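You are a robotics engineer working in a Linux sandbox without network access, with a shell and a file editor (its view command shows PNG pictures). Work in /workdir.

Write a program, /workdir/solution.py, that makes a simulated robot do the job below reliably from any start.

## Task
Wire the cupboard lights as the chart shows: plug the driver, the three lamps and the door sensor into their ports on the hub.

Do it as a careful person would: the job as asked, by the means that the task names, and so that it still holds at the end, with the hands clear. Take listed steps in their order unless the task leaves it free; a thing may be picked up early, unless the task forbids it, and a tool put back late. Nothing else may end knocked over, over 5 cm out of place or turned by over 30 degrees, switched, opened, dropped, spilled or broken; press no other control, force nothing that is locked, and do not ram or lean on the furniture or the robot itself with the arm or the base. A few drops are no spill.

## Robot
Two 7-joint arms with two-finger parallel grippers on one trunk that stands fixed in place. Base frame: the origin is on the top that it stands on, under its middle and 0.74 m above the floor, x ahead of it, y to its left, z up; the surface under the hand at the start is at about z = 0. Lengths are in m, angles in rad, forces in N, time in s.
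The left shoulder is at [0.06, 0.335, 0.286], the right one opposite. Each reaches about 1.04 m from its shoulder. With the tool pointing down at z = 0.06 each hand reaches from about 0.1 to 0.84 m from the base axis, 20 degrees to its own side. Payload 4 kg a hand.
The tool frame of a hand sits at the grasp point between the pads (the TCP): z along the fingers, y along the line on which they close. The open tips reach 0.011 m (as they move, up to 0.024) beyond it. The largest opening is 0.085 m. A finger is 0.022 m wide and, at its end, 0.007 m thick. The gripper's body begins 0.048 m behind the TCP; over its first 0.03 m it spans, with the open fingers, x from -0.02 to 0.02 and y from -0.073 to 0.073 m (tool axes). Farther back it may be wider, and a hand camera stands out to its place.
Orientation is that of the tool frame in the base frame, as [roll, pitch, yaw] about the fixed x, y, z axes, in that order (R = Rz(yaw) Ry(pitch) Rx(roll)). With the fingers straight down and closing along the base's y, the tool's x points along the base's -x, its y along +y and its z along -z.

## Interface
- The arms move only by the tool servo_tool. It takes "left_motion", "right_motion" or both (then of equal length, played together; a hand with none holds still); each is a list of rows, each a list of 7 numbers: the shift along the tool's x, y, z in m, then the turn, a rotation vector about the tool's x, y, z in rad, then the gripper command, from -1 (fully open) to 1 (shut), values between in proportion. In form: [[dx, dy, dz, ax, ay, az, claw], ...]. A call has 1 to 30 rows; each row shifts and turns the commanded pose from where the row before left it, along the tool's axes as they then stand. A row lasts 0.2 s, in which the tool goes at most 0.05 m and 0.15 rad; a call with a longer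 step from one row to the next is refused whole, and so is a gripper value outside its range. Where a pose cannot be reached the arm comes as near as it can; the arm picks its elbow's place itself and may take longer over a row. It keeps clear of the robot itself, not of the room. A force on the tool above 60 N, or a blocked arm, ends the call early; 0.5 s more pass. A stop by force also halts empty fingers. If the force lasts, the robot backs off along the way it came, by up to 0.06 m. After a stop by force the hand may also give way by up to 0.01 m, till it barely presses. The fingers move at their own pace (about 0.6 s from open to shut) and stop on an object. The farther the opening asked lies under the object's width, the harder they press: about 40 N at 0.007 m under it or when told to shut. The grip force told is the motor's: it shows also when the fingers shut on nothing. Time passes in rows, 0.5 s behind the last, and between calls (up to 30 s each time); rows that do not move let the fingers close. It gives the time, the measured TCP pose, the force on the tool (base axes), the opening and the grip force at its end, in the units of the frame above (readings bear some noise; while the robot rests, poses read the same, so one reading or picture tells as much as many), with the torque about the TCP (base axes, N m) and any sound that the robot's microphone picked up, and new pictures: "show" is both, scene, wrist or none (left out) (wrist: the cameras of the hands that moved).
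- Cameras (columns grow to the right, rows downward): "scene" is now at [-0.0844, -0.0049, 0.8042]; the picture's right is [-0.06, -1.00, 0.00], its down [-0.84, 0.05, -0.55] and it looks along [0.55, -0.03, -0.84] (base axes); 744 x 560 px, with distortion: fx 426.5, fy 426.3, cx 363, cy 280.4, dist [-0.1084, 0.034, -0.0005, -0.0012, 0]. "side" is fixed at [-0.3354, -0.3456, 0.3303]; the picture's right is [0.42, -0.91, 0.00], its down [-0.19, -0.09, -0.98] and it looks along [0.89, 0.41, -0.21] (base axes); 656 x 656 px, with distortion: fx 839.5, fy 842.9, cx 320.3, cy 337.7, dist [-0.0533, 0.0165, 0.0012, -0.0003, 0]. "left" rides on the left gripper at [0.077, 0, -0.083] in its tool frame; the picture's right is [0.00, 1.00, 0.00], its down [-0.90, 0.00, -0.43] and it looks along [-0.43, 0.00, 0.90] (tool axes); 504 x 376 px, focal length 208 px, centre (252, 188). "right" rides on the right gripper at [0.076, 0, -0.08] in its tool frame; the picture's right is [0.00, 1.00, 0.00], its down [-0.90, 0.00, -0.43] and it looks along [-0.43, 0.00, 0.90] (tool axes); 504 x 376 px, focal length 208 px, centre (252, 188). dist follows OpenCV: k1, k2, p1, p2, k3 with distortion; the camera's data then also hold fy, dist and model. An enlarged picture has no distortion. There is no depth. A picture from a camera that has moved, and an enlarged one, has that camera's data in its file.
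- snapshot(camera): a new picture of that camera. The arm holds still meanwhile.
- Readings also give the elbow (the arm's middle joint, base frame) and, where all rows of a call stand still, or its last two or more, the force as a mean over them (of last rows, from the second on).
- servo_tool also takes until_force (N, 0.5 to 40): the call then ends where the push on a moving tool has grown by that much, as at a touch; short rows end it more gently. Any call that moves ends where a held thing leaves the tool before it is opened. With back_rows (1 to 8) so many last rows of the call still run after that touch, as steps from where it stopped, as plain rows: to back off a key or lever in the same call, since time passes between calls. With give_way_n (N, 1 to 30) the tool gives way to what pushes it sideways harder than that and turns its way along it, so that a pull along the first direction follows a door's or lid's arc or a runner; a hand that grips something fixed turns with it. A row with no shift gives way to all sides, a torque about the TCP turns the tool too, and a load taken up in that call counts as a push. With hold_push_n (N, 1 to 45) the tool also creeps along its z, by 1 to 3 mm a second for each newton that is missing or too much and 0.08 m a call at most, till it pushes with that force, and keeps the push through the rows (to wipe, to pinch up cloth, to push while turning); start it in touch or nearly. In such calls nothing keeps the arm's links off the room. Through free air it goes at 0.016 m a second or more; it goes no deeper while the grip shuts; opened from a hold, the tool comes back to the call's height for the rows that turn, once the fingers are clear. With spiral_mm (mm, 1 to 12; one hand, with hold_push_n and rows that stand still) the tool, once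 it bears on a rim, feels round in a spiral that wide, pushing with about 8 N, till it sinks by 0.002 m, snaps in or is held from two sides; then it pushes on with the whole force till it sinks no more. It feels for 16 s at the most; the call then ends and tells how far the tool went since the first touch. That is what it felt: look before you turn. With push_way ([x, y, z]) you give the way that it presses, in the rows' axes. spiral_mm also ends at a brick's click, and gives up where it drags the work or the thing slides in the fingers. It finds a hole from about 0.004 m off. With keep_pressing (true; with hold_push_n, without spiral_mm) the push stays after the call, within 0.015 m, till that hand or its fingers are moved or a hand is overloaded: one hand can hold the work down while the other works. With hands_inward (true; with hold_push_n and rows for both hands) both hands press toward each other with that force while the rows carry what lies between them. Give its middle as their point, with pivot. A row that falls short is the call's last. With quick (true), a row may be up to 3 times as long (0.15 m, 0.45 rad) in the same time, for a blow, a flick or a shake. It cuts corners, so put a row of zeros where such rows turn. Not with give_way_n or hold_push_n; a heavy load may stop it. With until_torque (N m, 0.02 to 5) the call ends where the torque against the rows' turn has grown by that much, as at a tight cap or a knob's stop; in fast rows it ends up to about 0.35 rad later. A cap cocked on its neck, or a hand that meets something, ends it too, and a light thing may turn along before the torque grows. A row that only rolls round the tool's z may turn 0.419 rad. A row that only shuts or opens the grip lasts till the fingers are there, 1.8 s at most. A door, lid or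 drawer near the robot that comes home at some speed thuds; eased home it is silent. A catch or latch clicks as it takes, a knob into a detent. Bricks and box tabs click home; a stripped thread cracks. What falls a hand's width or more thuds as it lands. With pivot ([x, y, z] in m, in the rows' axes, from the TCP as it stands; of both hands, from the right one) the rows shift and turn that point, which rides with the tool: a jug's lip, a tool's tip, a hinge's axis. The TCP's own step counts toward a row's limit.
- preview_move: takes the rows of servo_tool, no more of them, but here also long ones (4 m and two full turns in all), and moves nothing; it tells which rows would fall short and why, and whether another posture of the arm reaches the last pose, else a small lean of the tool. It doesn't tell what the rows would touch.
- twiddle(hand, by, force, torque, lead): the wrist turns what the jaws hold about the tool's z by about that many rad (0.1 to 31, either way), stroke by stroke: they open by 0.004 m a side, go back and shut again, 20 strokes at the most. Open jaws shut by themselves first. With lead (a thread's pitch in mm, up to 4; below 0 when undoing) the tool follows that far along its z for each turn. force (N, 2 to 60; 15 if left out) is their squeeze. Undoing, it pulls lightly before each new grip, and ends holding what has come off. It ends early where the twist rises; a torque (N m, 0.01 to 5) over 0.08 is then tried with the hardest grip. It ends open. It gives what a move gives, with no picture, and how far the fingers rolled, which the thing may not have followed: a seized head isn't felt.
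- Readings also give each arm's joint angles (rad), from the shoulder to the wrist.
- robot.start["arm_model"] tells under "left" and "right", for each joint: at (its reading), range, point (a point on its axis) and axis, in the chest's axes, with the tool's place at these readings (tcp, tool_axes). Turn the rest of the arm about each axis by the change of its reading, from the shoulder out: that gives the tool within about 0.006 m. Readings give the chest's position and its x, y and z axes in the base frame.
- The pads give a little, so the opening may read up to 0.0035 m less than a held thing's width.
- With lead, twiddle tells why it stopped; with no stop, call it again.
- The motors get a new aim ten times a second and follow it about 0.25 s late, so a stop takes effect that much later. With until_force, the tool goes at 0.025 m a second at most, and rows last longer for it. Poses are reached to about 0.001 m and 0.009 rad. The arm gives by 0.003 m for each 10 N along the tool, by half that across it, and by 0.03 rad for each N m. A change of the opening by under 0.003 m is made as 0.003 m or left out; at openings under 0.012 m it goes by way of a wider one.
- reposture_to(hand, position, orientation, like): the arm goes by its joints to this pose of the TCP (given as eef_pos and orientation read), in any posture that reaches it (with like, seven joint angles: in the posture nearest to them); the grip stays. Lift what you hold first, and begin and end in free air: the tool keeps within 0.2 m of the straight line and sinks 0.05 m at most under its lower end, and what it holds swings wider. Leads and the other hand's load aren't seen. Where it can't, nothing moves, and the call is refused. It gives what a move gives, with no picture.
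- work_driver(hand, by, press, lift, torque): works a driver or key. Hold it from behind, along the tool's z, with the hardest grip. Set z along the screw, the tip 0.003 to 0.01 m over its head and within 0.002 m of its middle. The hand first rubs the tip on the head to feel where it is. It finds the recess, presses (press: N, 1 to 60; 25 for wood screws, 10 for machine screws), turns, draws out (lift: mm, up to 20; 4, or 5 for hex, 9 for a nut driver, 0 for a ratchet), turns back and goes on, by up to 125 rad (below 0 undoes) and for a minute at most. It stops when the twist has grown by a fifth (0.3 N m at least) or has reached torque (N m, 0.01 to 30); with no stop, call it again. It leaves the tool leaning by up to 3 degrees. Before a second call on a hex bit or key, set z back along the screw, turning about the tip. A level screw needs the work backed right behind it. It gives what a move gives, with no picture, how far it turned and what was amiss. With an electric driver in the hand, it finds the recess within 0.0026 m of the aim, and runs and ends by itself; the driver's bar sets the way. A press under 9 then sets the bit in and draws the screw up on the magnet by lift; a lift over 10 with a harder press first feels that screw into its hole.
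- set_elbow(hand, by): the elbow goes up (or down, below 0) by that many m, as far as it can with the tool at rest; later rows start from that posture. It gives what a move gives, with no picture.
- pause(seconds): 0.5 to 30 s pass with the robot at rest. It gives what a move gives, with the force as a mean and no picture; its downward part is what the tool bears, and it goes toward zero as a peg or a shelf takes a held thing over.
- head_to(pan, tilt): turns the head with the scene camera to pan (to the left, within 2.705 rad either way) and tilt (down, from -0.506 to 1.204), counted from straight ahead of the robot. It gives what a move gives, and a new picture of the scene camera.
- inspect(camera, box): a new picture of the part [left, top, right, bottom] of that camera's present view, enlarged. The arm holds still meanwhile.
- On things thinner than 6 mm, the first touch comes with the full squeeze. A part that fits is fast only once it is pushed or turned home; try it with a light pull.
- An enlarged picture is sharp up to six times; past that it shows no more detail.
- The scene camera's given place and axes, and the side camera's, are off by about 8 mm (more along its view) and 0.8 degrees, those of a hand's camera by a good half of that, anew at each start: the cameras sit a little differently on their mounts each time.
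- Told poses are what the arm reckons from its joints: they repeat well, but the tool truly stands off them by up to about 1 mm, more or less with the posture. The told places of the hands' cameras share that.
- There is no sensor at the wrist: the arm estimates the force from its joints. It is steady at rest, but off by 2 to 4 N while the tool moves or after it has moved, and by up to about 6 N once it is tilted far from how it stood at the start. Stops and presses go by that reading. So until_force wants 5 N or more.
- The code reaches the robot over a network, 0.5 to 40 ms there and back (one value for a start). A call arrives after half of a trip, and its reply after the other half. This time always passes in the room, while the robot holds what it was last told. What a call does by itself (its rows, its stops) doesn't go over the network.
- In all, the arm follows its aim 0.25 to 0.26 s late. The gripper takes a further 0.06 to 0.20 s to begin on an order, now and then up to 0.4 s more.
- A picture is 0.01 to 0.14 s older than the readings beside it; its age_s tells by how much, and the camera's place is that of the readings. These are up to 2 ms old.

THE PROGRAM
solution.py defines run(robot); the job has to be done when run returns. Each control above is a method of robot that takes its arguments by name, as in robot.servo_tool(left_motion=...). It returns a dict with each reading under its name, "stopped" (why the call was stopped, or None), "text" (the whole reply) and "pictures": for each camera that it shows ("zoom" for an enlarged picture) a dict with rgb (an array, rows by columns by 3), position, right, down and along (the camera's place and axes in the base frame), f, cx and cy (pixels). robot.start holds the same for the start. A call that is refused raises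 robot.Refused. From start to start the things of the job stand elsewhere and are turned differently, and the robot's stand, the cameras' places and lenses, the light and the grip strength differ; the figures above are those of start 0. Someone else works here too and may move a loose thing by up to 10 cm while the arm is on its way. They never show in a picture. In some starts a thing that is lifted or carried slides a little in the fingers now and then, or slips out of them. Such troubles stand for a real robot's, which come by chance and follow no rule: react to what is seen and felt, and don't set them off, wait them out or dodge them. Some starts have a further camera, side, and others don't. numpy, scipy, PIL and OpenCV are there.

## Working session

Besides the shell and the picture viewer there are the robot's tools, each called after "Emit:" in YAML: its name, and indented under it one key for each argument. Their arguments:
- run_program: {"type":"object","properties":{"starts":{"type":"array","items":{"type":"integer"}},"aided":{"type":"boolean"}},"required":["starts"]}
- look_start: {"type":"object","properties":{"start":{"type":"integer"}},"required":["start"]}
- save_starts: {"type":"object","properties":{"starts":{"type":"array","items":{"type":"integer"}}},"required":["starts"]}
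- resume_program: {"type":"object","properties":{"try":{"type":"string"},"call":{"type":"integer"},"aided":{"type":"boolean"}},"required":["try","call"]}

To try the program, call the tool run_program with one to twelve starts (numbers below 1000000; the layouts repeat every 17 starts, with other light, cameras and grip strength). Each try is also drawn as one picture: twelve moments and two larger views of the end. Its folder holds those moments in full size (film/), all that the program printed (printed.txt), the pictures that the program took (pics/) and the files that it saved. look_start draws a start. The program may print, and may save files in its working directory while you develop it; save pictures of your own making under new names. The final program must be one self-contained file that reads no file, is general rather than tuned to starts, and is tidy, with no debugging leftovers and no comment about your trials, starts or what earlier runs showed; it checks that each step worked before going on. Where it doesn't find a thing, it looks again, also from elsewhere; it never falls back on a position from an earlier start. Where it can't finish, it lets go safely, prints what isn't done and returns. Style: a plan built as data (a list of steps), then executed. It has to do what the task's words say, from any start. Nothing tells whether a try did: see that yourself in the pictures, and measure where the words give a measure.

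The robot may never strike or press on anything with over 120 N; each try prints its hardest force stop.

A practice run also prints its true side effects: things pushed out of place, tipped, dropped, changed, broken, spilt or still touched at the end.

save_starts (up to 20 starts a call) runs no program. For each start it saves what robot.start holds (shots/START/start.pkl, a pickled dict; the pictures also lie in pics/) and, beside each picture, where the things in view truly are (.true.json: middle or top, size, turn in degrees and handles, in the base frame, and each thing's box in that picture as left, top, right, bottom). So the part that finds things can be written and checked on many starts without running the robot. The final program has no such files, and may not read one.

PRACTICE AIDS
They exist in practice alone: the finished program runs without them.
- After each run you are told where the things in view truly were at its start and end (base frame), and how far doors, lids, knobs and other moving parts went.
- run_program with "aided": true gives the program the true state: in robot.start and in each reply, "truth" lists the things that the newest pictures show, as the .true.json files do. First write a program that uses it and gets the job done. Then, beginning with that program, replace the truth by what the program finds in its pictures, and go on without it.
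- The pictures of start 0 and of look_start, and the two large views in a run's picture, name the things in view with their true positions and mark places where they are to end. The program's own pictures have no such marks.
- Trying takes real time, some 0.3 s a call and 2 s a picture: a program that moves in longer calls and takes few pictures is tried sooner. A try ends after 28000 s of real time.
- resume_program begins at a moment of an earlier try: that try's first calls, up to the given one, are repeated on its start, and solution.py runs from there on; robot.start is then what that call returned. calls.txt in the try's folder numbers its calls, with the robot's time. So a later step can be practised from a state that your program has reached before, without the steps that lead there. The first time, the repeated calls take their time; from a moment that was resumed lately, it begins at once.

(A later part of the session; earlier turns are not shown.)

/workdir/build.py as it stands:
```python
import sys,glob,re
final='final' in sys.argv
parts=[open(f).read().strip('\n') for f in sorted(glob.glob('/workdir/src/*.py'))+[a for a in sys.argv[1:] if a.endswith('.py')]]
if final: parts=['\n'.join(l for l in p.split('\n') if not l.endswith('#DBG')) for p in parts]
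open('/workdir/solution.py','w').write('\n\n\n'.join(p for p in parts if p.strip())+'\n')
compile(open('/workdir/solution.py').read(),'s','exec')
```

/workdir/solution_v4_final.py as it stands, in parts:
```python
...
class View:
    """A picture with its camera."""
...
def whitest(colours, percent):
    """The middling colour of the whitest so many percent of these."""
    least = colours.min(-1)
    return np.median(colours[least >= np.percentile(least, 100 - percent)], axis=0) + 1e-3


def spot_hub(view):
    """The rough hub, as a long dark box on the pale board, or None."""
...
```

```bash
cd /workdir && ls shots/5001 shots/5001/pics
```

```text
shots/5001:
pics
start.pkl

shots/5001/pics:
000_left.json
000_left.png
000_left.true.json
000_right.json
000_right.png
000_right.true.json
000_scene.json
000_scene.png
000_scene.true.json
000_side.json
000_side.png
000_side.true.json
```

```bash
cd /workdir && cat > dev/t10.py <<'E'
import json,glob,numpy as np,importlib.util,sys,cv2,os
from PIL import Image
def mod(p,n):
    spec=importlib.util.spec_from_file_location(n,p); S=importlib.util.module_from_spec(spec); sys.modules[n]=S; spec.loader.exec_module(S); return S
S=mod(sys.argv[1],'b')
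st={}
for f in sorted(glob.glob('runs/*/pics/000_scene.png')):
    if os.path.exists(f.replace('000_scene','004_zoom')): st.setdefault(f.split('start')[1].split('/')[0]+'r',f)
for f in sorted(glob.glob('shots/????*/pics/000_scene.png')): st[f.split('/')[1]]=f
def load(f):
    d=json.load(open(f[:-4]+'.json')); d['rgb']=np.array(Image.open(f).convert('RGB')); return S.View(d)
R=[]
for k,f in st.items():
    sc=load(f); h=S.spot_hub(sc); e=(np.r_[h.origin[:2]-(0.43,-0.075),h.heading] if h else np.full(3,np.nan))
    row=[k,*e]
    for v in (sc,load(f.replace('scene','right'))):
        w=S.whitest(v.rgb.reshape(-1,3),5); g=v.rgb.mean(2)
        hf=g-cv2.GaussianBlur(g,(0,0),1.0); mf=cv2.GaussianBlur(g,(0,0),2.0)-cv2.GaussianBlur(g,(0,0),4.0)
        row+=[np.log(w[0]/w[2]),w.mean(),np.median(abs(hf))*255/w.mean(),np.percentile(abs(hf),99)/np.percentile(abs(mf),99)]
    R.append(row)
names='ex ey eh scast sbright snoise ssharp rcast rbright rnoise rsharp'.split()
X=np.array([r[1:] for r in R],float); K=[r[0] for r in R]
print(len(K),'hub missed',[k for k,x in zip(K,X) if np.isnan(x[0])])
for i,n in enumerate(names):
    o=[j for j in np.argsort(X[:,i]) if not np.isnan(X[j,i])]
    print(n,'low',[(K[j],round(float(X[j,i]),3)) for j in o[:3]],'med',round(float(np.nanmedian(X[:,i])),3),'high',[(K[j],round(float(X[j,i]),3)) for j in o[-3:]])
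E
python dev/t10.py solution_v4_final.py
```

```text
23 hub missed []
ex low [('5005', -0.038), ('5019', -0.038), ('5011', -0.036)] med -0.02 high [('5002', 0.002), ('0r', 0.002), ('5009', 0.002)]
ey low [('5009', -0.017), ('5010', -0.013), ('5008', -0.013)] med 0.001 high [('5006', 0.017), ('5003', 0.017), ('5018', 0.019)]
eh low [('5002', -0.014), ('5001', -0.014), ('8r', -0.013)] med 0.0 high [('5020', 0.0), ('5019', 0.0), ('16r', 0.018)]
scast low [('5002', -0.097), ('5019', -0.044), ('5004', -0.043)] med 0.032 high [('5006', 0.106), ('5016', 0.111), ('5007', 0.144)]
sbright low [('5009', 0.515), ('5018', 0.617), ('5013', 0.623)] med 0.665 high [('5004', 0.723), ('16r', 0.725), ('5016', 0.736)]
snoise low [('5020', 1.216), ('5010', 1.243), ('16r', 1.272)] med 1.612 high [('5012', 2.124), ('5018', 2.539), ('5009', 2.56)]
ssharp low [('5016', 0.894), ('5020', 0.957), ('5011', 0.966)] med 1.307 high [('8r', 1.602), ('5004', 1.66), ('5018', 1.717)]
rcast low [('16r', -0.029), ('5019', -0.018), ('5012', 0.0)] med 0.043 high [('5006', 0.094), ('5001', 0.124), ('5003', 0.124)]
rbright low [('0r', 0.577), ('5007', 0.58), ('5001', 0.604)] med 0.666 high [('5010', 0.753), ('5008', 0.777), ('5011', 0.882)]
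rnoise low [('5011', 0.945), ('5013', 1.066), ('5001', 1.096)] med 1.488 high [('5009', 2.11), ('5017', 2.24), ('5005', 2.357)]
rsharp low [('5013', 0.791), ('5007', 1.07), ('5019', 1.087)] med 1.404 high [('5008', 1.905), ('5009', 2.569), ('8r', 2.691)]
```

Emit:
save_starts:
  starts: [5021,5022,5023,5024,5025,5026,5027,5028,5029,5030,5031,5032,5033,5034,5035,5036,5037,5038,5039,5040]

```text
shots/5021: start.pkl, pics/000_scene.true.json, pics/000_right.true.json, pics/000_left.true.json, pics/000_side.true.json
shots/5022: start.pkl, pics/000_scene.true.json, pics/000_right.true.json, pics/000_left.true.json, pics/000_side.true.json
shots/5023: start.pkl, pics/000_scene.true.json, pics/000_right.true.json, pics/000_left.true.json, pics/000_side.true.json
shots/5024: start.pkl, pics/000_scene.true.json, pics/000_right.true.json, pics/000_left.true.json, pics/000_side.true.json
shots/5025: start.pkl, pics/000_scene.true.json, pics/000_right.true.json, pics/000_left.true.json, pics/000_side.true.json
shots/5026: start.pkl, pics/000_scene.true.json, pics/000_right.true.json, pics/000_left.true.json, pics/000_side.true.json
shots/5027: start.pkl, pics/000_scene.true.json, pics/000_right.true.json, pics/000_left.true.json, pics/000_side.true.json
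shots/5028: start.pkl, pics/000_scene.true.json, pics/000_right.true.json, pics/000_left.true.json, pics/000_side.true.json
shots/5029: start.pkl, pics/000_scene.true.json, pics/000_right.true.json, pics/000_left.true.json, pics/000_side.true.json
shots/5030: start.pkl, pics/000_scene.true.json, pics/000_right.true.json, pics/000_left.true.json, pics/000_side.true.json
shots/5031: start.pkl, pics/000_scene.true.json, pics/000_right.true.json, pics/000_left.true.json, pics/000_side.true.json
shots/5032: start.pkl, pics/000_scene.true.json, pics/000_right.true.json, pics/000_left.true.json, pics/000_side.true.json
shots/5033: start.pkl, pics/000_scene.true.json, pics/000_right.true.json, pics/000_left.true.json, pics/000_side.true.json
shots/5034: start.pkl, pics/000_scene.true.json, pics/000_right.true.json, pics/000_left.true.json, pics/000_side.true.json
shots/5035: start.pkl, pics/000_scene.true.json, pics/000_right.true.json, pics/000_left.true.json, pics/000_side.true.json
shots/5036: start.pkl, pics/000_scene.true.json, pics/000_right.true.json, pics/000_left.true.json, pics/000_side.true.json
shots/5037: start.pkl, pics/000_scene.true.json, pics/000_right.true.json, pics/000_left.true.json, pics/000_side.true.json
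shots/5038: start.pkl, pics/000_scene.true.json, pics/000_right.true.json, pics/000_left.true.json, pics/000_side.true.json
shots/5039: start.pkl, pics/000_scene.true.json, pics/000_right.true.json, pics/000_left.true.json, pics/000_side.true.json
shots/5040: start.pkl, pics/000_scene.true.json, pics/000_right.true.json, pics/000_left.true.json, pics/000_side.true.json
```

Emit:
save_starts:
  starts: [5041,5042,5043,5044,5045,5046,5047,5048,5049,5050,5051,5052,5053,5054,5055,5056,5057,5058,5059,5060]

```text
shots/5041: start.pkl, pics/000_scene.true.json, pics/000_right.true.json, pics/000_left.true.json, pics/000_side.true.json
shots/5042: start.pkl, pics/000_scene.true.json, pics/000_right.true.json, pics/000_left.true.json, pics/000_side.true.json
shots/5043: start.pkl, pics/000_scene.true.json, pics/000_right.true.json, pics/000_left.true.json, pics/000_side.true.json
shots/5044: start.pkl, pics/000_scene.true.json, pics/000_right.true.json, pics/000_left.true.json, pics/000_side.true.json
shots/5045: start.pkl, pics/000_scene.true.json, pics/000_right.true.json, pics/000_left.true.json, pics/000_side.true.json
shots/5046: start.pkl, pics/000_scene.true.json, pics/000_right.true.json, pics/000_left.true.json, pics/000_side.true.json
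shots/5047: start.pkl, pics/000_scene.true.json, pics/000_right.true.json, pics/000_left.true.json, pics/000_side.true.json
shots/5048: start.pkl, pics/000_scene.true.json, pics/000_right.true.json, pics/000_left.true.json, pics/000_side.true.json
shots/5049: start.pkl, pics/000_scene.true.json, pics/000_right.true.json, pics/000_left.true.json, pics/000_side.true.json
shots/5050: start.pkl, pics/000_scene.true.json, pics/000_right.true.json, pics/000_left.true.json, pics/000_side.true.json
shots/5051: start.pkl, pics/000_scene.true.json, pics/000_right.true.json, pics/000_left.true.json, pics/000_side.true.json
shots/5052: start.pkl, pics/000_scene.true.json, pics/000_right.true.json, pics/000_left.true.json, pics/000_side.true.json
shots/5053: start.pkl, pics/000_scene.true.json, pics/000_right.true.json, pics/000_left.true.json, pics/000_side.true.json
shots/5054: start.pkl, pics/000_scene.true.json, pics/000_right.true.json, pics/000_left.true.json, pics/000_side.true.json
shots/5055: start.pkl, pics/000_scene.true.json, pics/000_right.true.json, pics/000_left.true.json, pics/000_side.true.json
shots/5056: start.pkl, pics/000_scene.true.json, pics/000_right.true.json, pics/000_left.true.json, pics/000_side.true.json
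shots/5057: start.pkl, pics/000_scene.true.json, pics/000_right.true.json, pics/000_left.true.json, pics/000_side.true.json
shots/5058: start.pkl, pics/000_scene.true.json, pics/000_right.true.json, pics/000_left.true.json, pics/000_side.true.json
shots/5059: start.pkl, pics/000_scene.true.json, pics/000_right.true.json, pics/000_left.true.json, pics/000_side.true.json
shots/5060: start.pkl, pics/000_scene.true.json, pics/000_right.true.json, pics/000_left.true.json, pics/000_side.true.json
```

Emit:
save_starts:
  starts: [5061,5062,5063,5064,5065,5066,5067,5068,5069,5070,5071,5072,5073,5074,5075,5076,5077,5078,5079,5080]

```text
shots/5061: start.pkl, pics/000_scene.true.json, pics/000_right.true.json, pics/000_left.true.json, pics/000_side.true.json
shots/5062: start.pkl, pics/000_scene.true.json, pics/000_right.true.json, pics/000_left.true.json, pics/000_side.true.json
shots/5063: start.pkl, pics/000_scene.true.json, pics/000_right.true.json, pics/000_left.true.json, pics/000_side.true.json
shots/5064: start.pkl, pics/000_scene.true.json, pics/000_right.true.json, pics/000_left.true.json, pics/000_side.true.json
shots/5065: start.pkl, pics/000_scene.true.json, pics/000_right.true.json, pics/000_left.true.json, pics/000_side.true.json
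shots/5066: start.pkl, pics/000_scene.true.json, pics/000_right.true.json, pics/000_left.true.json, pics/000_side.true.json
shots/5067: start.pkl, pics/000_scene.true.json, pics/000_right.true.json, pics/000_left.true.json, pics/000_side.true.json
shots/5068: start.pkl, pics/000_scene.true.json, pics/000_right.true.json, pics/000_left.true.json, pics/000_side.true.json
shots/5069: start.pkl, pics/000_scene.true.json, pics/000_right.true.json, pics/000_left.true.json, pics/000_side.true.json
shots/5070: start.pkl, pics/000_scene.true.json, pics/000_right.true.json, pics/000_left.true.json, pics/000_side.true.json
shots/5071: start.pkl, pics/000_scene.true.json, pics/000_right.true.json, pics/000_left.true.json, pics/000_side.true.json
shots/5072: start.pkl, pics/000_scene.true.json, pics/000_right.true.json, pics/000_left.true.json, pics/000_side.true.json
shots/5073: start.pkl, pics/000_scene.true.json, pics/000_right.true.json, pics/000_left.true.json, pics/000_side.true.json
shots/5074: start.pkl, pics/000_scene.true.json, pics/000_right.true.json, pics/000_left.true.json, pics/000_side.true.json
shots/5075: start.pkl, pics/000_scene.true.json, pics/000_right.true.json, pics/000_left.true.json, pics/000_side.true.json
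shots/5076: start.pkl, pics/000_scene.true.json, pics/000_right.true.json, pics/000_left.true.json, pics/000_side.true.json
shots/5077: start.pkl, pics/000_scene.true.json, pics/000_right.true.json, pics/000_left.true.json, pics/000_side.true.json
shots/5078: start.pkl, pics/000_scene.true.json, pics/000_right.true.json, pics/000_left.true.json, pics/000_side.true.json
shots/5079: start.pkl, pics/000_scene.true.json, pics/000_right.true.json, pics/000_left.true.json, pics/000_side.true.json
shots/5080: start.pkl, pics/000_scene.true.json, pics/000_right.true.json, pics/000_left.true.json, pics/000_side.true.json
```

Emit:
save_starts:
  starts: [5081,5082,5083,5084,5085,5086,5087,5088,5089,5090,5091,5092,5093,5094,5095,5096,5097,5098,5099,5100]

```text
shots/5081: start.pkl, pics/000_scene.true.json, pics/000_right.true.json, pics/000_left.true.json, pics/000_side.true.json
shots/5082: start.pkl, pics/000_scene.true.json, pics/000_right.true.json, pics/000_left.true.json, pics/000_side.true.json
shots/5083: start.pkl, pics/000_scene.true.json, pics/000_right.true.json, pics/000_left.true.json, pics/000_side.true.json
shots/5084: start.pkl, pics/000_scene.true.json, pics/000_right.true.json, pics/000_left.true.json, pics/000_side.true.json
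shots/5085: start.pkl, pics/000_scene.true.json, pics/000_right.true.json, pics/000_left.true.json, pics/000_side.true.json
shots/5086: start.pkl, pics/000_scene.true.json, pics/000_right.true.json, pics/000_left.true.json, pics/000_side.true.json
shots/5087: start.pkl, pics/000_scene.true.json, pics/000_right.true.json, pics/000_left.true.json, pics/000_side.true.json
shots/5088: start.pkl, pics/000_scene.true.json, pics/000_right.true.json, pics/000_left.true.json, pics/000_side.true.json
shots/5089: start.pkl, pics/000_scene.true.json, pics/000_right.true.json, pics/000_left.true.json, pics/000_side.true.json
shots/5090: start.pkl, pics/000_scene.true.json, pics/000_right.true.json, pics/000_left.true.json, pics/000_side.true.json
shots/5091: start.pkl, pics/000_scene.true.json, pics/000_right.true.json, pics/000_left.true.json, pics/000_side.true.json
shots/5092: start.pkl, pics/000_scene.true.json, pics/000_right.true.json, pics/000_left.true.json, pics/000_side.true.json
shots/5093: start.pkl, pics/000_scene.true.json, pics/000_right.true.json, pics/000_left.true.json, pics/000_side.true.json
shots/5094: start.pkl, pics/000_scene.true.json, pics/000_right.true.json, pics/000_left.true.json, pics/000_side.true.json
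shots/5095: start.pkl, pics/000_scene.true.json, pics/000_right.true.json, pics/000_left.true.json, pics/000_side.true.json
shots/5096: start.pkl, pics/000_scene.true.json, pics/000_right.true.json, pics/000_left.true.json, pics/000_side.true.json
shots/5097: start.pkl, pics/000_scene.true.json, pics/000_right.true.json, pics/000_left.true.json, pics/000_side.true.json
shots/5098: start.pkl, pics/000_scene.true.json, pics/000_right.true.json, pics/000_left.true.json, pics/000_side.true.json
shots/5099: start.pkl, pics/000_scene.true.json, pics/000_right.true.json, pics/000_left.true.json, pics/000_side.true.json
shots/5100: start.pkl, pics/000_scene.true.json, pics/000_right.true.json, pics/000_left.true.json, pics/000_side.true.json
```

```bash
cd /workdir && sed -i "s|if os.path.exists(f.replace('000_scene','004_zoom')): st|if len(glob.glob(os.path.dirname(f)+'/*zoom.png'))>30: st|" dev/t10.py && python dev/t10.py solution_v4_final.py
```

```text
176 hub missed []
ex low [('12r', -0.044), ('115r', -0.038), ('41003r', -0.038)] med -0.012 high [('5025', 0.008), ('109r', 0.01), ('5092', 0.014)]
ey low [('5052', -0.021), ('250013r', -0.017), ('5009', -0.017)] med 0.003 high [('110r', 0.019), ('5100', 0.021), ('5080', 0.023)]
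eh low [('9r', -0.045), ('107r', -0.04), ('3009r', -0.03)] med 0.0 high [('123457r', 0.016), ('5r', 0.028), ('5048', 0.029)]
scast low [('5054', -0.101), ('5002', -0.097), ('115r', -0.092)] med 0.031 high [('5007', 0.144), ('123457r', 0.168), ('113r', 0.173)]
sbright low [('5009', 0.515), ('3009r', 0.557), ('5065', 0.583)] med 0.68 high [('5047', 0.853), ('5088', 0.916), ('2003r', 0.993)]
snoise low [('5079', 0.996), ('2003r', 1.027), ('5086', 1.044)] med 1.538 high [('5018', 2.539), ('5009', 2.56), ('3010r', 2.607)]
ssharp low [('5083', 0.86), ('999331r', 0.869), ('512345r', 0.871)] med 1.331 high [('103r', 1.707), ('5018', 1.717), ('2005r', 1.723)]
rcast low [('654321r', -0.336), ('700003r', -0.095), ('5064', -0.085)] med 0.05 high [('5003', 0.124), ('3011r', 0.14), ('5069', 0.149)]
rbright low [('41002r', 0.559), ('41011r', 0.566), ('2001r', 0.571)] med 0.672 high [('5011', 0.882), ('5056', 0.893), ('11r', 0.943)]
rnoise low [('5072', 0.808), ('5056', 0.818), ('5066', 0.86)] med 1.486 high [('5062', 2.621), ('5031', 2.699), ('7r', 2.914)]
rsharp low [('5072', 0.642), ('700003r', 0.668), ('5096', 0.668)] med 1.362 high [('5062', 2.664), ('3011r', 2.71), ('5044', 2.789)]
```

```bash
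cd /workdir && python build.py final && cmp solution.py solution_v4_final.py && echo same
```

```text
same
```

Emit:
run_program:
  starts: [5072,5096,5031,5062,5056,5011,5009,5088,5064,5069,5080,5052]

```text
start 5072: the program ran to its end; ended at 266 s after 205 calls; force stops 0; side effects: none; picture: runs/036_start5072/film.png
truly, at the start (base frame, m): driver lead middle [0.138, -0.027, 0.02]; driver plug middle [0.184, -0.093, 0.025], turned -87.0 degrees; left lamp lead middle [0.352, 0.029, 0.02]; left lamp plug middle [0.246, -0.05, 0.025], turned 178.0 degrees; middle lamp lead middle [0.65, 0.064, 0.02]; middle lamp plug middle [0.638, -0.072, 0.025], turned -174.0 degrees; right lamp lead middle [0.787, -0.023, 0.02]; right lamp plug middle [0.681, -0.074, 0.025], turned 178.0 degrees; sensor lead middle [0.904, -0.048, 0.02]; sensor plug middle [0.732, -0.111, 0.025], turned 84.0 degrees; wiring chart middle [0.447, 0.259, 0.133], turned -7.0 degrees
truly, at the end (base frame, m): driver lead middle [0.255, -0.074, 0.023]; driver plug middle [0.335, -0.084, 0.037], turned 0.0 degrees; left lamp lead middle [0.342, -0.044, 0.027]; left lamp plug middle [0.373, -0.084, 0.037], turned 0.0 degrees; middle lamp lead middle [0.534, -0.048, 0.023]; middle lamp plug middle [0.449, -0.084, 0.037], turned 0.0 degrees; right lamp lead middle [0.619, -0.068, 0.022]; right lamp plug middle [0.487, -0.084, 0.037], turned 0.0 degrees; sensor lead middle [0.756, -0.112, 0.024]; sensor plug middle [0.525, -0.082, 0.037], turned 1.0 degrees; wiring chart middle [0.447, 0.259, 0.133], turned -7.0 degrees
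make room: the left hand did not get aside
make room: the left hand did not get aside
The chart shows: the black plug (port IN), the red plug (port 1), the yellow plug (port 3), the blue plug (port 4), the green plug (port S)
All five plugs are in their ports.

start 5096: the program ran to its end; ended at 258 s after 204 calls; force stops 0; side effects: none; picture: runs/036_start5096/film.png
truly, at the start (base frame, m): driver lead middle [0.142, -0.03, 0.02]; driver plug middle [0.193, -0.097, 0.025], turned -87.0 degrees; left lamp lead middle [0.36, 0.019, 0.02]; left lamp plug middle [0.276, -0.085, 0.025], turned -171.0 degrees; middle lamp lead middle [0.639, 0.063, 0.02]; middle lamp plug middle [0.595, -0.053, 0.025], turned -179.0 degrees; right lamp lead middle [0.787, -0.026, 0.02]; right lamp plug middle [0.674, -0.081, 0.025], turned 167.0 degrees; sensor lead middle [0.918, -0.041, 0.02]; sensor plug middle [0.763, -0.113, 0.025], turned 84.0 degrees; wiring chart middle [0.532, 0.284, 0.133], turned 5.0 degrees
truly, at the end (base frame, m): driver lead middle [0.255, -0.074, 0.022]; driver plug middle [0.335, -0.084, 0.037], turned 0.0 degrees; left lamp lead middle [0.342, -0.045, 0.027]; left lamp plug middle [0.373, -0.084, 0.037], turned 0.0 degrees; middle lamp lead middle [0.534, -0.047, 0.023]; middle lamp plug middle [0.449, -0.084, 0.037], turned 0.0 degrees; right lamp lead middle [0.619, -0.069, 0.022]; right lamp plug middle [0.487, -0.084, 0.037], turned 0.0 degrees; sensor lead middle [0.756, -0.112, 0.023]; sensor plug middle [0.525, -0.082, 0.037], turned 1.0 degrees; wiring chart middle [0.532, 0.284, 0.133], turned 5.0 degrees
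The chart shows: the black plug (port IN), the red plug (port 1), the yellow plug (port 3), the blue plug (port 4), the green plug (port S)
All five plugs are in their ports.

start 5031: the program ran to its end; ended at 297 s after 230 calls; force stops 0; side effects: none; picture: runs/036_start5031/film.png
truly, at the start (base frame, m): driver lead middle [0.149, -0.032, 0.02]; driver plug middle [0.213, -0.086, 0.025], turned -79.0 degrees; left lamp lead middle [0.361, 0.02, 0.02]; left lamp plug middle [0.272, -0.081, 0.025], turned -177.0 degrees; middle lamp lead middle [0.641, 0.055, 0.02]; middle lamp plug middle [0.602, -0.071, 0.025], turned -180.0 degrees; right lamp lead middle [0.776, -0.026, 0.02]; right lamp plug middle [0.649, -0.076, 0.025], turned 167.0 degrees; sensor lead middle [0.935, -0.041, 0.02]; sensor plug middle [0.801, -0.114, 0.025], turned 85.0 degrees; wiring chart middle [0.462, 0.266, 0.133], turned -2.0 degrees
truly, at the end (base frame, m): driver lead middle [0.254, -0.073, 0.022]; driver plug middle [0.335, -0.084, 0.037], turned 0.0 degrees; left lamp lead middle [0.341, -0.045, 0.027]; left lamp plug middle [0.373, -0.084, 0.037], turned 0.0 degrees; middle lamp lead middle [0.534, -0.048, 0.023]; middle lamp plug middle [0.449, -0.084, 0.037], turned 0.0 degrees; right lamp lead middle [0.62, -0.067, 0.022]; right lamp plug middle [0.487, -0.084, 0.037], turned 0.0 degrees; sensor lead middle [0.756, -0.114, 0.023]; sensor plug middle [0.525, -0.082, 0.037], turned 0.0 degrees; wiring chart middle [0.462, 0.266, 0.133], turned -2.0 degrees
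The chart shows: the black plug (port IN), the red plug (port 1), the yellow plug (port 3), the blue plug (port 4), the green plug (port S)
wire port S: it has to be gripped anew
All five plugs are in their ports.

start 5062: the program ran to its end; ended at 257 s after 201 calls; force stops 0; side effects: none; picture: runs/036_start5062/film.png
truly, at the start (base frame, m): driver lead middle [0.142, -0.031, 0.02]; driver plug middle [0.193, -0.097, 0.025], turned -87.0 degrees; left lamp lead middle [0.36, 0.018, 0.02]; left lamp plug middle [0.276, -0.085, 0.025], turned -171.0 degrees; middle lamp lead middle [0.639, 0.063, 0.02]; middle lamp plug middle [0.595, -0.054, 0.025], turned -179.0 degrees; right lamp lead middle [0.787, -0.026, 0.02]; right lamp plug middle [0.674, -0.081, 0.025], turned 167.0 degrees; sensor lead middle [0.918, -0.041, 0.02]; sensor plug middle [0.763, -0.113, 0.025], turned 84.0 degrees; wiring chart middle [0.532, 0.284, 0.133], turned 5.0 degrees
truly, at the end (base frame, m): driver lead middle [0.255, -0.074, 0.022]; driver plug middle [0.335, -0.084, 0.037], turned 0.0 degrees; left lamp lead middle [0.342, -0.044, 0.027]; left lamp plug middle [0.373, -0.084, 0.037], turned 0.0 degrees; middle lamp lead middle [0.534, -0.048, 0.023]; middle lamp plug middle [0.449, -0.084, 0.037], turned 0.0 degrees; right lamp lead middle [0.618, -0.069, 0.022]; right lamp plug middle [0.487, -0.084, 0.037], turned 0.0 degrees; sensor lead middle [0.756, -0.112, 0.024]; sensor plug middle [0.525, -0.082, 0.037], turned 1.0 degrees; wiring chart middle [0.532, 0.284, 0.133], turned 5.0 degrees
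The chart shows: the black plug (port IN), the red plug (port 1), the yellow plug (port 3), the blue plug (port 4), the green plug (port S)
All five plugs are in their ports.

start 5056: the program ran to its end; ended at 257 s after 199 calls; force stops 0; side effects: none; picture: runs/036_start5056/film.png
truly, at the start (base frame, m): driver lead middle [0.142, -0.006, 0.02]; driver plug middle [0.198, -0.063, 0.025], turned -93.0 degrees; left lamp lead middle [0.361, 0.02, 0.02]; left lamp plug middle [0.262, -0.08, 0.025], turned 175.0 degrees; middle lamp lead middle [0.638, 0.043, 0.02]; middle lamp plug middle [0.596, -0.092, 0.025], turned 180.0 degrees; right lamp lead middle [0.766, -0.028, 0.02]; right lamp plug middle [0.641, -0.078, 0.025], turned 171.0 degrees; sensor lead middle [0.91, -0.038, 0.02]; sensor plug middle [0.748, -0.085, 0.025], turned 76.0 degrees; wiring chart middle [0.505, 0.252, 0.133], turned -1.0 degrees
truly, at the end (base frame, m): driver lead middle [0.254, -0.073, 0.022]; driver plug middle [0.335, -0.085, 0.037], turned 0.0 degrees; left lamp lead middle [0.341, -0.045, 0.027]; left lamp plug middle [0.373, -0.084, 0.037], turned 0.0 degrees; middle lamp lead middle [0.535, -0.048, 0.023]; middle lamp plug middle [0.449, -0.084, 0.037], turned 0.0 degrees; right lamp lead middle [0.622, -0.067, 0.022]; right lamp plug middle [0.487, -0.084, 0.037], turned 0.0 degrees; sensor lead middle [0.757, -0.112, 0.024]; sensor plug middle [0.525, -0.082, 0.037], turned 1.0 degrees; wiring chart middle [0.505, 0.252, 0.133], turned -1.0 degrees
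The chart shows: the black plug (port IN), the red plug (port 1), the yellow plug (port 3), the blue plug (port 4), the green plug (port S)
All five plugs are in their ports.

start 5011: the program ran to its end; ended at 259 s after 203 calls; force stops 0; side effects: none; picture: runs/036_start5011/film.png
truly, at the start (base frame, m): driver lead middle [0.142, -0.031, 0.02]; driver plug middle [0.193, -0.097, 0.025], turned -87.0 degrees; left lamp lead middle [0.36, 0.018, 0.02]; left lamp plug middle [0.276, -0.085, 0.025], turned -171.0 degrees; middle lamp lead middle [0.639, 0.063, 0.02]; middle lamp plug middle [0.595, -0.054, 0.025], turned -179.0 degrees; right lamp lead middle [0.787, -0.026, 0.02]; right lamp plug middle [0.674, -0.081, 0.025], turned 167.0 degrees; sensor lead middle [0.918, -0.041, 0.02]; sensor plug middle [0.763, -0.113, 0.025], turned 84.0 degrees; wiring chart middle [0.532, 0.284, 0.133], turned 5.0 degrees
truly, at the end (base frame, m): driver lead middle [0.255, -0.074, 0.022]; driver plug middle [0.335, -0.084, 0.037], turned 0.0 degrees; left lamp lead middle [0.342, -0.045, 0.027]; left lamp plug middle [0.373, -0.084, 0.037], turned 0.0 degrees; middle lamp lead middle [0.534, -0.048, 0.023]; middle lamp plug middle [0.449, -0.084, 0.037], turned 0.0 degrees; right lamp lead middle [0.618, -0.069, 0.022]; right lamp plug middle [0.487, -0.084, 0.037], turned 0.0 degrees; sensor lead middle [0.757, -0.112, 0.023]; sensor plug middle [0.525, -0.082, 0.037], turned 1.0 degrees; wiring chart middle [0.532, 0.284, 0.133], turned 5.0 degrees
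The chart shows: the black plug (port IN), the red plug (port 1), the yellow plug (port 3), the blue plug (port 4), the green plug (port S)
All five plugs are in their ports.

start 5009: the program ran to its end; ended at 258 s after 201 calls; force stops 0; side effects: none; picture: runs/036_start5009/film.png
truly, at the start (base frame, m): driver lead middle [0.14, -0.029, 0.02]; driver plug middle [0.187, -0.092, 0.025], turned -81.0 degrees; left lamp lead middle [0.345, 0.016, 0.02]; left lamp plug middle [0.245, -0.079, 0.025], turned -175.0 degrees; middle lamp lead middle [0.644, 0.045, 0.02]; middle lamp plug middle [0.608, -0.092, 0.025], turned 178.0 degrees; right lamp lead middle [0.797, -0.024, 0.02]; right lamp plug middle [0.692, -0.078, 0.025], turned 166.0 degrees; sensor lead middle [0.915, -0.042, 0.02]; sensor plug middle [0.758, -0.121, 0.025], turned 84.0 degrees; wiring chart middle [0.473, 0.285, 0.133], turned -6.0 degrees
truly, at the end (base frame, m): driver lead middle [0.254, -0.073, 0.022]; driver plug middle [0.335, -0.084, 0.037], turned 0.0 degrees; left lamp lead middle [0.341, -0.044, 0.026]; left lamp plug middle [0.373, -0.084, 0.037], turned 0.0 degrees; middle lamp lead middle [0.535, -0.048, 0.022]; middle lamp plug middle [0.449, -0.084, 0.037], turned 0.0 degrees; right lamp lead middle [0.618, -0.069, 0.022]; right lamp plug middle [0.487, -0.084, 0.037], turned 0.0 degrees; sensor lead middle [0.756, -0.113, 0.023]; sensor plug middle [0.525, -0.082, 0.037], turned 0.0 degrees; wiring chart middle [0.473, 0.285, 0.133], turned -6.0 degrees
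The chart shows: the black plug (port IN), the red plug (port 1), the yellow plug (port 3), the blue plug (port 4), the green plug (port S)
All five plugs are in their ports.

start 5088: the program ran to its end; ended at 256 s after 200 calls; force stops 0; side effects: none; picture: runs/036_start5088/film.png
truly, at the start (base frame, m): driver lead middle [0.145, -0.021, 0.02]; driver plug middle [0.206, -0.07, 0.025], turned -80.0 degrees; left lamp lead middle [0.355, 0.022, 0.02]; left lamp plug middle [0.255, -0.07, 0.025], turned -180.0 degrees; middle lamp lead middle [0.639, 0.048, 0.02]; middle lamp plug middle [0.594, -0.079, 0.025], turned 179.0 degrees; right lamp lead middle [0.79, -0.021, 0.02]; right lamp plug middle [0.683, -0.068, 0.025], turned 170.0 degrees; sensor lead middle [0.914, -0.033, 0.02]; sensor plug middle [0.758, -0.065, 0.025], turned 85.0 degrees; wiring chart middle [0.556, 0.289, 0.133], turned -2.0 degrees
truly, at the end (base frame, m): driver lead middle [0.254, -0.073, 0.022]; driver plug middle [0.335, -0.084, 0.037], turned 0.0 degrees; left lamp lead middle [0.342, -0.044, 0.026]; left lamp plug middle [0.373, -0.084, 0.037], turned 0.0 degrees; middle lamp lead middle [0.535, -0.047, 0.023]; middle lamp plug middle [0.449, -0.084, 0.037], turned 0.0 degrees; right lamp lead middle [0.624, -0.066, 0.021]; right lamp plug middle [0.487, -0.084, 0.037], turned 0.0 degrees; sensor lead middle [0.755, -0.113, 0.023]; sensor plug middle [0.525, -0.082, 0.037], turned 0.0 degrees; wiring chart middle [0.556, 0.289, 0.133], turned -2.0 degrees
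The chart shows: the black plug (port IN), the red plug (port 1), the yellow plug (port 3), the blue plug (port 4), the green plug (port S)
All five plugs are in their ports.

start 5064: the program ran to its end; ended at 256 s after 202 calls; force stops 0; side effects: none; picture: runs/036_start5064/film.png
truly, at the start (base frame, m): driver lead middle [0.136, -0.014, 0.02]; driver plug middle [0.181, -0.068, 0.025], turned -83.0 degrees; left lamp lead middle [0.351, 0.027, 0.02]; left lamp plug middle [0.25, -0.055, 0.025], turned -177.0 degrees; middle lamp lead middle [0.635, 0.057, 0.02]; middle lamp plug middle [0.589, -0.06, 0.025], turned -174.0 degrees; right lamp lead middle [0.79, -0.026, 0.02]; right lamp plug middle [0.687, -0.088, 0.025], turned 174.0 degrees; sensor lead middle [0.924, -0.042, 0.02]; sensor plug middle [0.777, -0.108, 0.025], turned 78.0 degrees; wiring chart middle [0.474, 0.29, 0.133], turned 1.0 degrees
truly, at the end (base frame, m): driver lead middle [0.256, -0.074, 0.022]; driver plug middle [0.335, -0.084, 0.037], turned 0.0 degrees; left lamp lead middle [0.341, -0.044, 0.026]; left lamp plug middle [0.373, -0.084, 0.037], turned 0.0 degrees; middle lamp lead middle [0.534, -0.047, 0.022]; middle lamp plug middle [0.449, -0.084, 0.037], turned 0.0 degrees; right lamp lead middle [0.618, -0.068, 0.022]; right lamp plug middle [0.487, -0.084, 0.037], turned 0.0 degrees; sensor lead middle [0.755, -0.113, 0.023]; sensor plug middle [0.525, -0.082, 0.037], turned 0.0 degrees; wiring chart middle [0.474, 0.29, 0.133], turned 1.0 degrees
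The chart shows: the black plug (port IN), the red plug (port 1), the yellow plug (port 3), the blue plug (port 4), the green plug (port S)
All five plugs are in their ports.

start 5069: the program ran to its end; ended at 256 s after 201 calls; force stops 0; side effects: none; picture: runs/036_start5069/film.png
truly, at the start (base frame, m): driver lead middle [0.138, -0.017, 0.02]; driver plug middle [0.188, -0.072, 0.025], turned -83.0 degrees; left lamp lead middle [0.348, 0.027, 0.02]; left lamp plug middle [0.24, -0.052, 0.025], turned 177.0 degrees; middle lamp lead middle [0.643, 0.05, 0.02]; middle lamp plug middle [0.616, -0.083, 0.025], turned -172.0 degrees; right lamp lead middle [0.783, -0.022, 0.02]; right lamp plug middle [0.668, -0.068, 0.025], turned 171.0 degrees; sensor lead middle [0.906, -0.046, 0.02]; sensor plug middle [0.741, -0.117, 0.025], turned 78.0 degrees; wiring chart middle [0.547, 0.283, 0.133], turned -2.0 degrees
truly, at the end (base frame, m): driver lead middle [0.255, -0.073, 0.022]; driver plug middle [0.335, -0.084, 0.037], turned 0.0 degrees; left lamp lead middle [0.341, -0.045, 0.026]; left lamp plug middle [0.373, -0.084, 0.037], turned 0.0 degrees; middle lamp lead middle [0.534, -0.048, 0.023]; middle lamp plug middle [0.449, -0.084, 0.037], turned 0.0 degrees; right lamp lead middle [0.619, -0.068, 0.022]; right lamp plug middle [0.487, -0.084, 0.037], turned 0.0 degrees; sensor lead middle [0.756, -0.112, 0.024]; sensor plug middle [0.525, -0.082, 0.037], turned 0.0 degrees; wiring chart middle [0.547, 0.283, 0.133], turned -2.0 degrees
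The chart shows: the black plug (port IN), the red plug (port 1), the yellow plug (port 3), the blue plug (port 4), the green plug (port S)
All five plugs are in their ports.

start 5080: the program ran to its end; ended at 263 s after 201 calls; force stops 0; side effects: none; picture: runs/036_start5080/film.png
truly, at the start (base frame, m): driver lead middle [0.132, -0.012, 0.02]; driver plug middle [0.168, -0.068, 0.025], turned -81.0 degrees; left lamp lead middle [0.359, 0.02, 0.02]; left lamp plug middle [0.266, -0.078, 0.025], turned -178.0 degrees; middle lamp lead middle [0.651, 0.072, 0.02]; middle lamp plug middle [0.63, -0.059, 0.025], turned 176.0 degrees; right lamp lead middle [0.781, -0.023, 0.02]; right lamp plug middle [0.668, -0.073, 0.025], turned 176.0 degrees; sensor lead middle [0.919, -0.042, 0.02]; sensor plug middle [0.765, -0.117, 0.025], turned 86.0 degrees; wiring chart middle [0.57, 0.282, 0.133], turned 9.0 degrees
truly, at the end (base frame, m): driver lead middle [0.255, -0.074, 0.023]; driver plug middle [0.335, -0.085, 0.037], turned 0.0 degrees; left lamp lead middle [0.341, -0.045, 0.027]; left lamp plug middle [0.373, -0.084, 0.037], turned 0.0 degrees; middle lamp lead middle [0.535, -0.048, 0.023]; middle lamp plug middle [0.449, -0.084, 0.037], turned 0.0 degrees; right lamp lead middle [0.619, -0.069, 0.022]; right lamp plug middle [0.487, -0.084, 0.037], turned 0.0 degrees; sensor lead middle [0.755, -0.113, 0.023]; sensor plug middle [0.525, -0.082, 0.037], turned 0.0 degrees; wiring chart middle [0.57, 0.282, 0.133], turned 9.0 degrees
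The chart shows: the black plug (port IN), the red plug (port 1), the yellow plug (port 3), the blue plug (port 4), the green plug (port S)
All five plugs are in their ports.

start 5052: the program ran to its end; ended at 260 s after 200 calls; force stops 0; side effects: none; picture: runs/036_start5052/film.png
truly, at the start (base frame, m): driver lead middle [0.138, -0.017, 0.02]; driver plug middle [0.188, -0.072, 0.025], turned -83.0 degrees; left lamp lead middle [0.348, 0.027, 0.02]; left lamp plug middle [0.24, -0.052, 0.025], turned 177.0 degrees; middle lamp lead middle [0.643, 0.049, 0.02]; middle lamp plug middle [0.616, -0.084, 0.025], turned -172.0 degrees; right lamp lead middle [0.783, -0.023, 0.02]; right lamp plug middle [0.668, -0.068, 0.025], turned 171.0 degrees; sensor lead middle [0.906, -0.047, 0.02]; sensor plug middle [0.741, -0.117, 0.025], turned 78.0 degrees; wiring chart middle [0.548, 0.282, 0.133], turned -2.0 degrees
truly, at the end (base frame, m): driver lead middle [0.255, -0.074, 0.022]; driver plug middle [0.335, -0.085, 0.037], turned 0.0 degrees; left lamp lead middle [0.341, -0.045, 0.026]; left lamp plug middle [0.373, -0.084, 0.037], turned 0.0 degrees; middle lamp lead middle [0.534, -0.048, 0.023]; middle lamp plug middle [0.449, -0.084, 0.037], turned 0.0 degrees; right lamp lead middle [0.619, -0.068, 0.022]; right lamp plug middle [0.487, -0.084, 0.037], turned 0.0 degrees; sensor lead middle [0.756, -0.113, 0.024]; sensor plug middle [0.525, -0.082, 0.037], turned 0.0 degrees; wiring chart middle [0.548, 0.282, 0.133], turned -2.0 degrees
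The chart shows: the black plug (port IN), the red plug (port 1), the yellow plug (port 3), the blue plug (port 4), the green plug (port S)
All five plugs are in their ports.
```

View /workdir/runs/036_start5072/film.png

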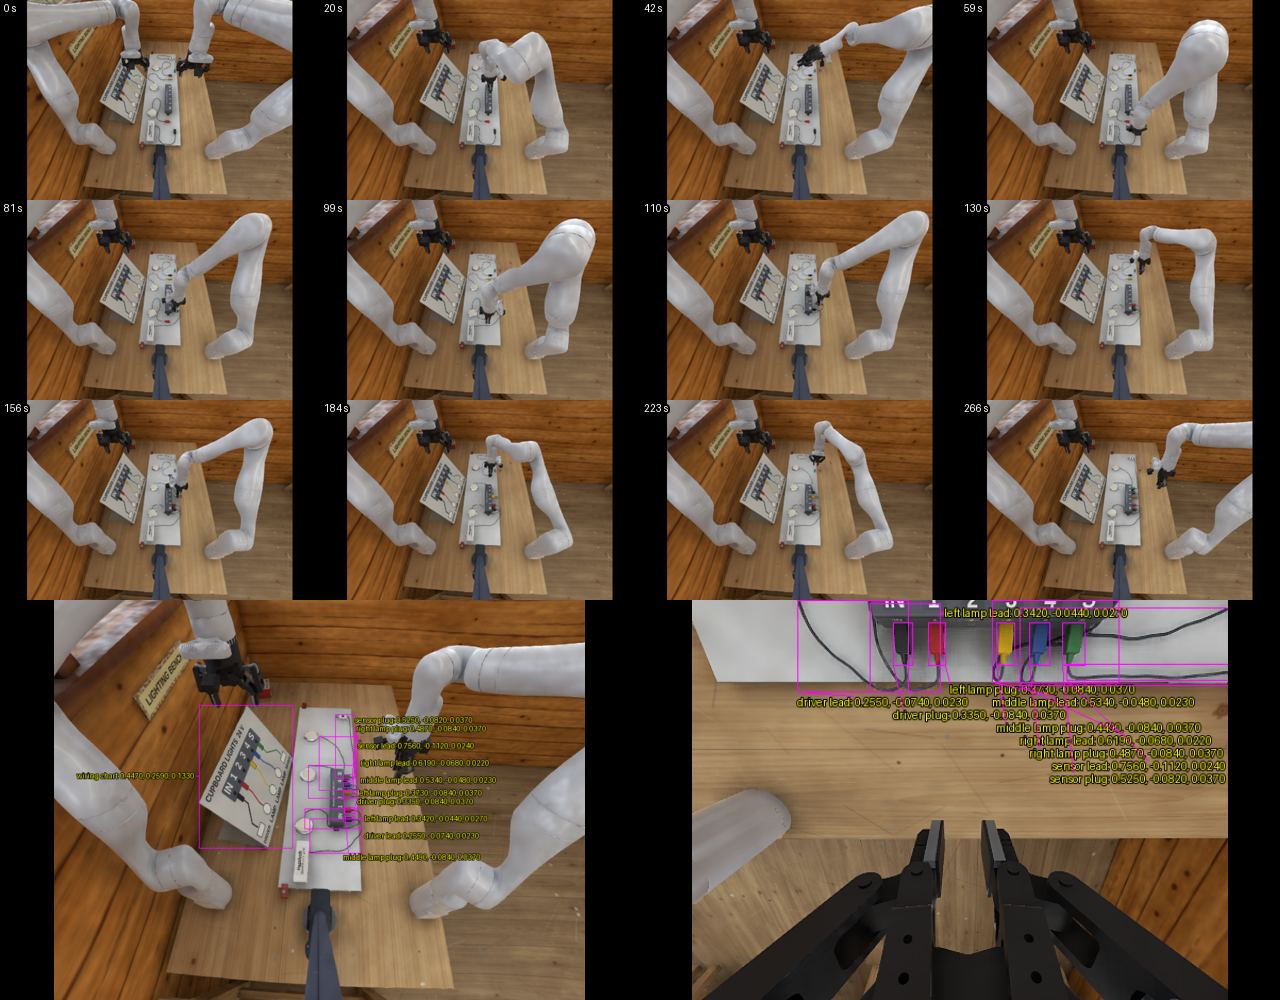

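```bash
cd /workdir && head -8 runs/036_start5072/calls.txt && python - <<'E'
import pickle,glob,numpy as np
s=pickle.load(open('shots/5072/start.pkl','rb'))
print(s['left_eef_pos'],s['left_orientation'],s['left_joint angles'])
P=[];Q=[]
for f in glob.glob('shots/*/start.pkl'):
    s=pickle.load(open(f,'rb')); P.append(s['left_eef_pos']); Q.append(s['right_eef_pos'])
print('left',np.min(P,0),np.max(P,0),'right',np.min(Q,0),np.max(Q,0))
E
cat > solution.py <<'E'
def run(robot):
    print("\n".join(l for l in robot.start["text"].split("\n") if "left" in l))
E
```

```text
1 3.5 s servo_tool
2 4.8 s servo_tool
3 5.6 s servo_tool
4 8.2 s servo_tool
5 8.9 s servo_tool
6 9.6 s servo_tool
7 13.2 s servo_tool
8 13.3 s inspect
[0.4343, 0.1502, 0.3162] [3.141, 0.0, 3.142] [-0.161, 0.38, -0.878, 1.503, 0.295, 1.398, 2.409]
left [0.3377 0.1142 0.2708] [0.4427 0.2088 0.3778] right [ 0.3498 -0.2783  0.2699] [ 0.5072 -0.1227  0.3787]
```

Emit:
resume_program:
  try: "036_start5072"
  call: 1

```text
start 5072: the program ran to its end; ended at 4 s after 0 calls; force stops 0; side effects: none; picture: runs/037_start5072/film.png
truly, at the start (base frame, m): driver lead middle [0.138, -0.027, 0.02]; driver plug middle [0.184, -0.093, 0.025], turned -87.0 degrees; left lamp lead middle [0.352, 0.029, 0.02]; left lamp plug middle [0.246, -0.05, 0.025], turned 178.0 degrees; middle lamp lead middle [0.65, 0.064, 0.02]; middle lamp plug middle [0.638, -0.072, 0.025], turned -174.0 degrees; right lamp lead middle [0.787, -0.023, 0.02]; right lamp plug middle [0.681, -0.074, 0.025], turned 178.0 degrees; sensor lead middle [0.904, -0.048, 0.02]; sensor plug middle [0.732, -0.111, 0.025], turned 84.0 degrees; wiring chart middle [0.447, 0.259, 0.133], turned -7.0 degrees
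truly, at the end (base frame, m): driver lead middle [0.138, -0.027, 0.02]; driver plug middle [0.184, -0.093, 0.025], turned -87.0 degrees; left lamp lead middle [0.352, 0.029, 0.02]; left lamp plug middle [0.246, -0.05, 0.025], turned 178.0 degrees; middle lamp lead middle [0.65, 0.064, 0.02]; middle lamp plug middle [0.638, -0.072, 0.025], turned -174.0 degrees; right lamp lead middle [0.787, -0.023, 0.02]; right lamp plug middle [0.681, -0.074, 0.025], turned 178.0 degrees; sensor lead middle [0.904, -0.048, 0.02]; sensor plug middle [0.732, -0.111, 0.025], turned 84.0 degrees; wiring chart middle [0.447, 0.259, 0.133], turned -7.0 degrees
left_eef_pos: [0.4107, 0.2181, 0.4595]
left_orientation: [-3.138, -0.002, 3.131]
left_wrist_force: [1.2, -0.9, 0.7]
left_moment: [0.24, 0.27, 0.05]
left_width: 0.0853
left_grip_force: 0.1
left_joint angles: [-0.346, 0.232, -0.89, 1.19, 0.182, 1.799, 2.663]
left_elbow: [0.1439, 0.3689, 0.696]
left joints allow a turn about the tool's z of: [0.873, -5.934]
the left upper arm leant on something, up to 40 N
stopped in row 15 (left hand): the arm was blocked (upper arm on something outside); the commanded pose is now the measured one
```

```bash
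cd /workdir && cp solution_v4_final.py solution.py
```

```text
(no output)
```

```bash
cd /workdir && python - <<'E'
import pickle,glob,numpy as np
R=[]
for f in glob.glob('shots/*/start.pkl'):
    s=pickle.load(open(f,'rb')); R.append((s['left_elbow'][1],f.split('/')[1],s['left_elbow'],s['left_eef_pos'],s['left_joint angles'][:4]))
R.sort()
for r in R[:3]+R[len(R)//2:len(R)//2+1]+R[-8:]: print(*r[1:])
print(np.percentile([r[4][2] for r in R],[0,10,50,90,100]))
print([r[1:] for r in sorted(R,key=lambda r:r[4][2])[:4]])
E
cat > solution.py <<'E'
import numpy as np
from scipy.spatial.transform import Rotation
def show(tag,r):
    print(tag, r["left_eef_pos"], "elbow", r["left_elbow"], r["left_joint angles"][:4], [l for l in r.get("text","").split("\n") if "leant" in l or "stopped" in l or "reach" in l or "elbow " in l])
def run(robot):
    show("start",robot.start)
    r=robot.set_elbow(hand="left",by=0.1); show("elbow",r)
    at=np.array(r["left_eef_pos"]); axes=Rotation.from_euler("xyz",r["left_orientation"]).as_matrix()
    raised=np.r_[at[:2],0.46]
    for leg in (raised-at, np.array([0.40,0.26,0.46])-raised):
        r=robot.servo_tool(left_motion=[[*map(float,leg@axes/8),0,0,0,-1]]*8); show("leg",r)
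E
```

```text
5036 [0.1212, 0.3169, 0.702] [0.3586, 0.1142, 0.3555] [0.309, 0.154, -0.372, 1.548]
5085 [0.1801, 0.319, 0.6889] [0.434, 0.1505, 0.3024] [0.141, 0.297, -0.407, 1.548]
5024 [0.196, 0.3198, 0.684] [0.4426, 0.1266, 0.3415] [0.122, 0.337, -0.529, 1.386]
16 [0.1339, 0.3382, 0.7001] [0.4127, 0.2018, 0.3407] [-0.028, 0.183, -0.456, 1.567]
5047 [0.163, 0.3521, 0.693] [0.4187, 0.1893, 0.2969] [-0.143, 0.262, -0.658, 1.649]
5028 [0.1547, 0.3528, 0.6951] [0.4111, 0.2057, 0.2772] [-0.175, 0.244, -0.637, 1.731]
4 [0.167, 0.353, 0.6921] [0.416, 0.1957, 0.2726] [-0.148, 0.271, -0.642, 1.719]
5074 [0.1761, 0.3531, 0.6899] [0.4219, 0.1824, 0.286] [-0.14, 0.293, -0.686, 1.655]
5083 [0.1649, 0.3531, 0.693] [0.4147, 0.1963, 0.2727] [-0.148, 0.269, -0.642, 1.721]
5029 [0.1359, 0.3532, 0.6991] [0.4103, 0.2075, 0.34] [-0.209, 0.199, -0.665, 1.576]
5065 [0.1809, 0.3562, 0.688] [0.4216, 0.1837, 0.2727] [-0.154, 0.307, -0.703, 1.688]
5072 [0.208, 0.3621, 0.6779] [0.4343, 0.1502, 0.3162] [-0.161, 0.38, -0.878, 1.503]
[-0.878 -0.665 -0.555 -0.445 -0.222]
[('5072', [0.208, 0.3621, 0.6779], [0.4343, 0.1502, 0.3162], [-0.161, 0.38, -0.878, 1.503]), ('5027', [0.2181, 0.3498, 0.6751], [0.4375, 0.1425, 0.2807], [-0.084, 0.398, -0.78, 1.573]), ('5040', [0.199, 0.3479, 0.6829], [0.4321, 0.1567, 0.2847], [-0.08, 0.349, -0.709, 1.599]), ('5065', [0.1809, 0.3562, 0.688], [0.4216, 0.1837, 0.2727], [-0.154, 0.307, -0.703, 1.688])]
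```

Emit:
run_program:
  starts: [5072]
  aided: true

```text
start 5072: the program ran to its end; ended at 6 s after 3 calls; force stops 0; side effects: none; picture: runs/038_start5072/film.png
truly, at the start (base frame, m): driver lead middle [0.138, -0.027, 0.02]; driver plug middle [0.184, -0.093, 0.025], turned -87.0 degrees; left lamp lead middle [0.352, 0.029, 0.02]; left lamp plug middle [0.246, -0.05, 0.025], turned 178.0 degrees; middle lamp lead middle [0.65, 0.064, 0.02]; middle lamp plug middle [0.638, -0.072, 0.025], turned -174.0 degrees; right lamp lead middle [0.787, -0.023, 0.02]; right lamp plug middle [0.681, -0.074, 0.025], turned 178.0 degrees; sensor lead middle [0.904, -0.048, 0.02]; sensor plug middle [0.732, -0.111, 0.025], turned 84.0 degrees; wiring chart middle [0.447, 0.259, 0.133], turned -7.0 degrees
truly, at the end (base frame, m): driver lead middle [0.138, -0.027, 0.02]; driver plug middle [0.184, -0.093, 0.025], turned -87.0 degrees; left lamp lead middle [0.352, 0.029, 0.02]; left lamp plug middle [0.246, -0.05, 0.025], turned 178.0 degrees; middle lamp lead middle [0.65, 0.064, 0.02]; middle lamp plug middle [0.638, -0.072, 0.025], turned -174.0 degrees; right lamp lead middle [0.787, -0.023, 0.02]; right lamp plug middle [0.681, -0.074, 0.025], turned 178.0 degrees; sensor lead middle [0.904, -0.048, 0.02]; sensor plug middle [0.732, -0.111, 0.025], turned 84.0 degrees; wiring chart middle [0.447, 0.259, 0.133], turned -7.0 degrees
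start [0.4343, 0.1502, 0.3162] elbow [0.208, 0.3621, 0.6779] [-0.161, 0.38, -0.878, 1.503] []
elbow [0.4343, 0.1502, 0.3162] elbow [0.194, 0.3431, 0.6851] [-0.049, 0.333, -0.689, 1.506] ['left hand out of reach, approached as far as the arm can: row 1']
leg [0.434, 0.1495, 0.4603] elbow [0.1939, 0.334, 0.6851] [0.021, 0.333, -0.7, 1.037] []
leg [0.3996, 0.2597, 0.4609] elbow [0.107, 0.3529, 0.703] [-0.332, 0.133, -0.639, 1.251] []
```

```bash
cd /workdir && cp solution_v4_final.py solution.py
```

```text
(no output)
```

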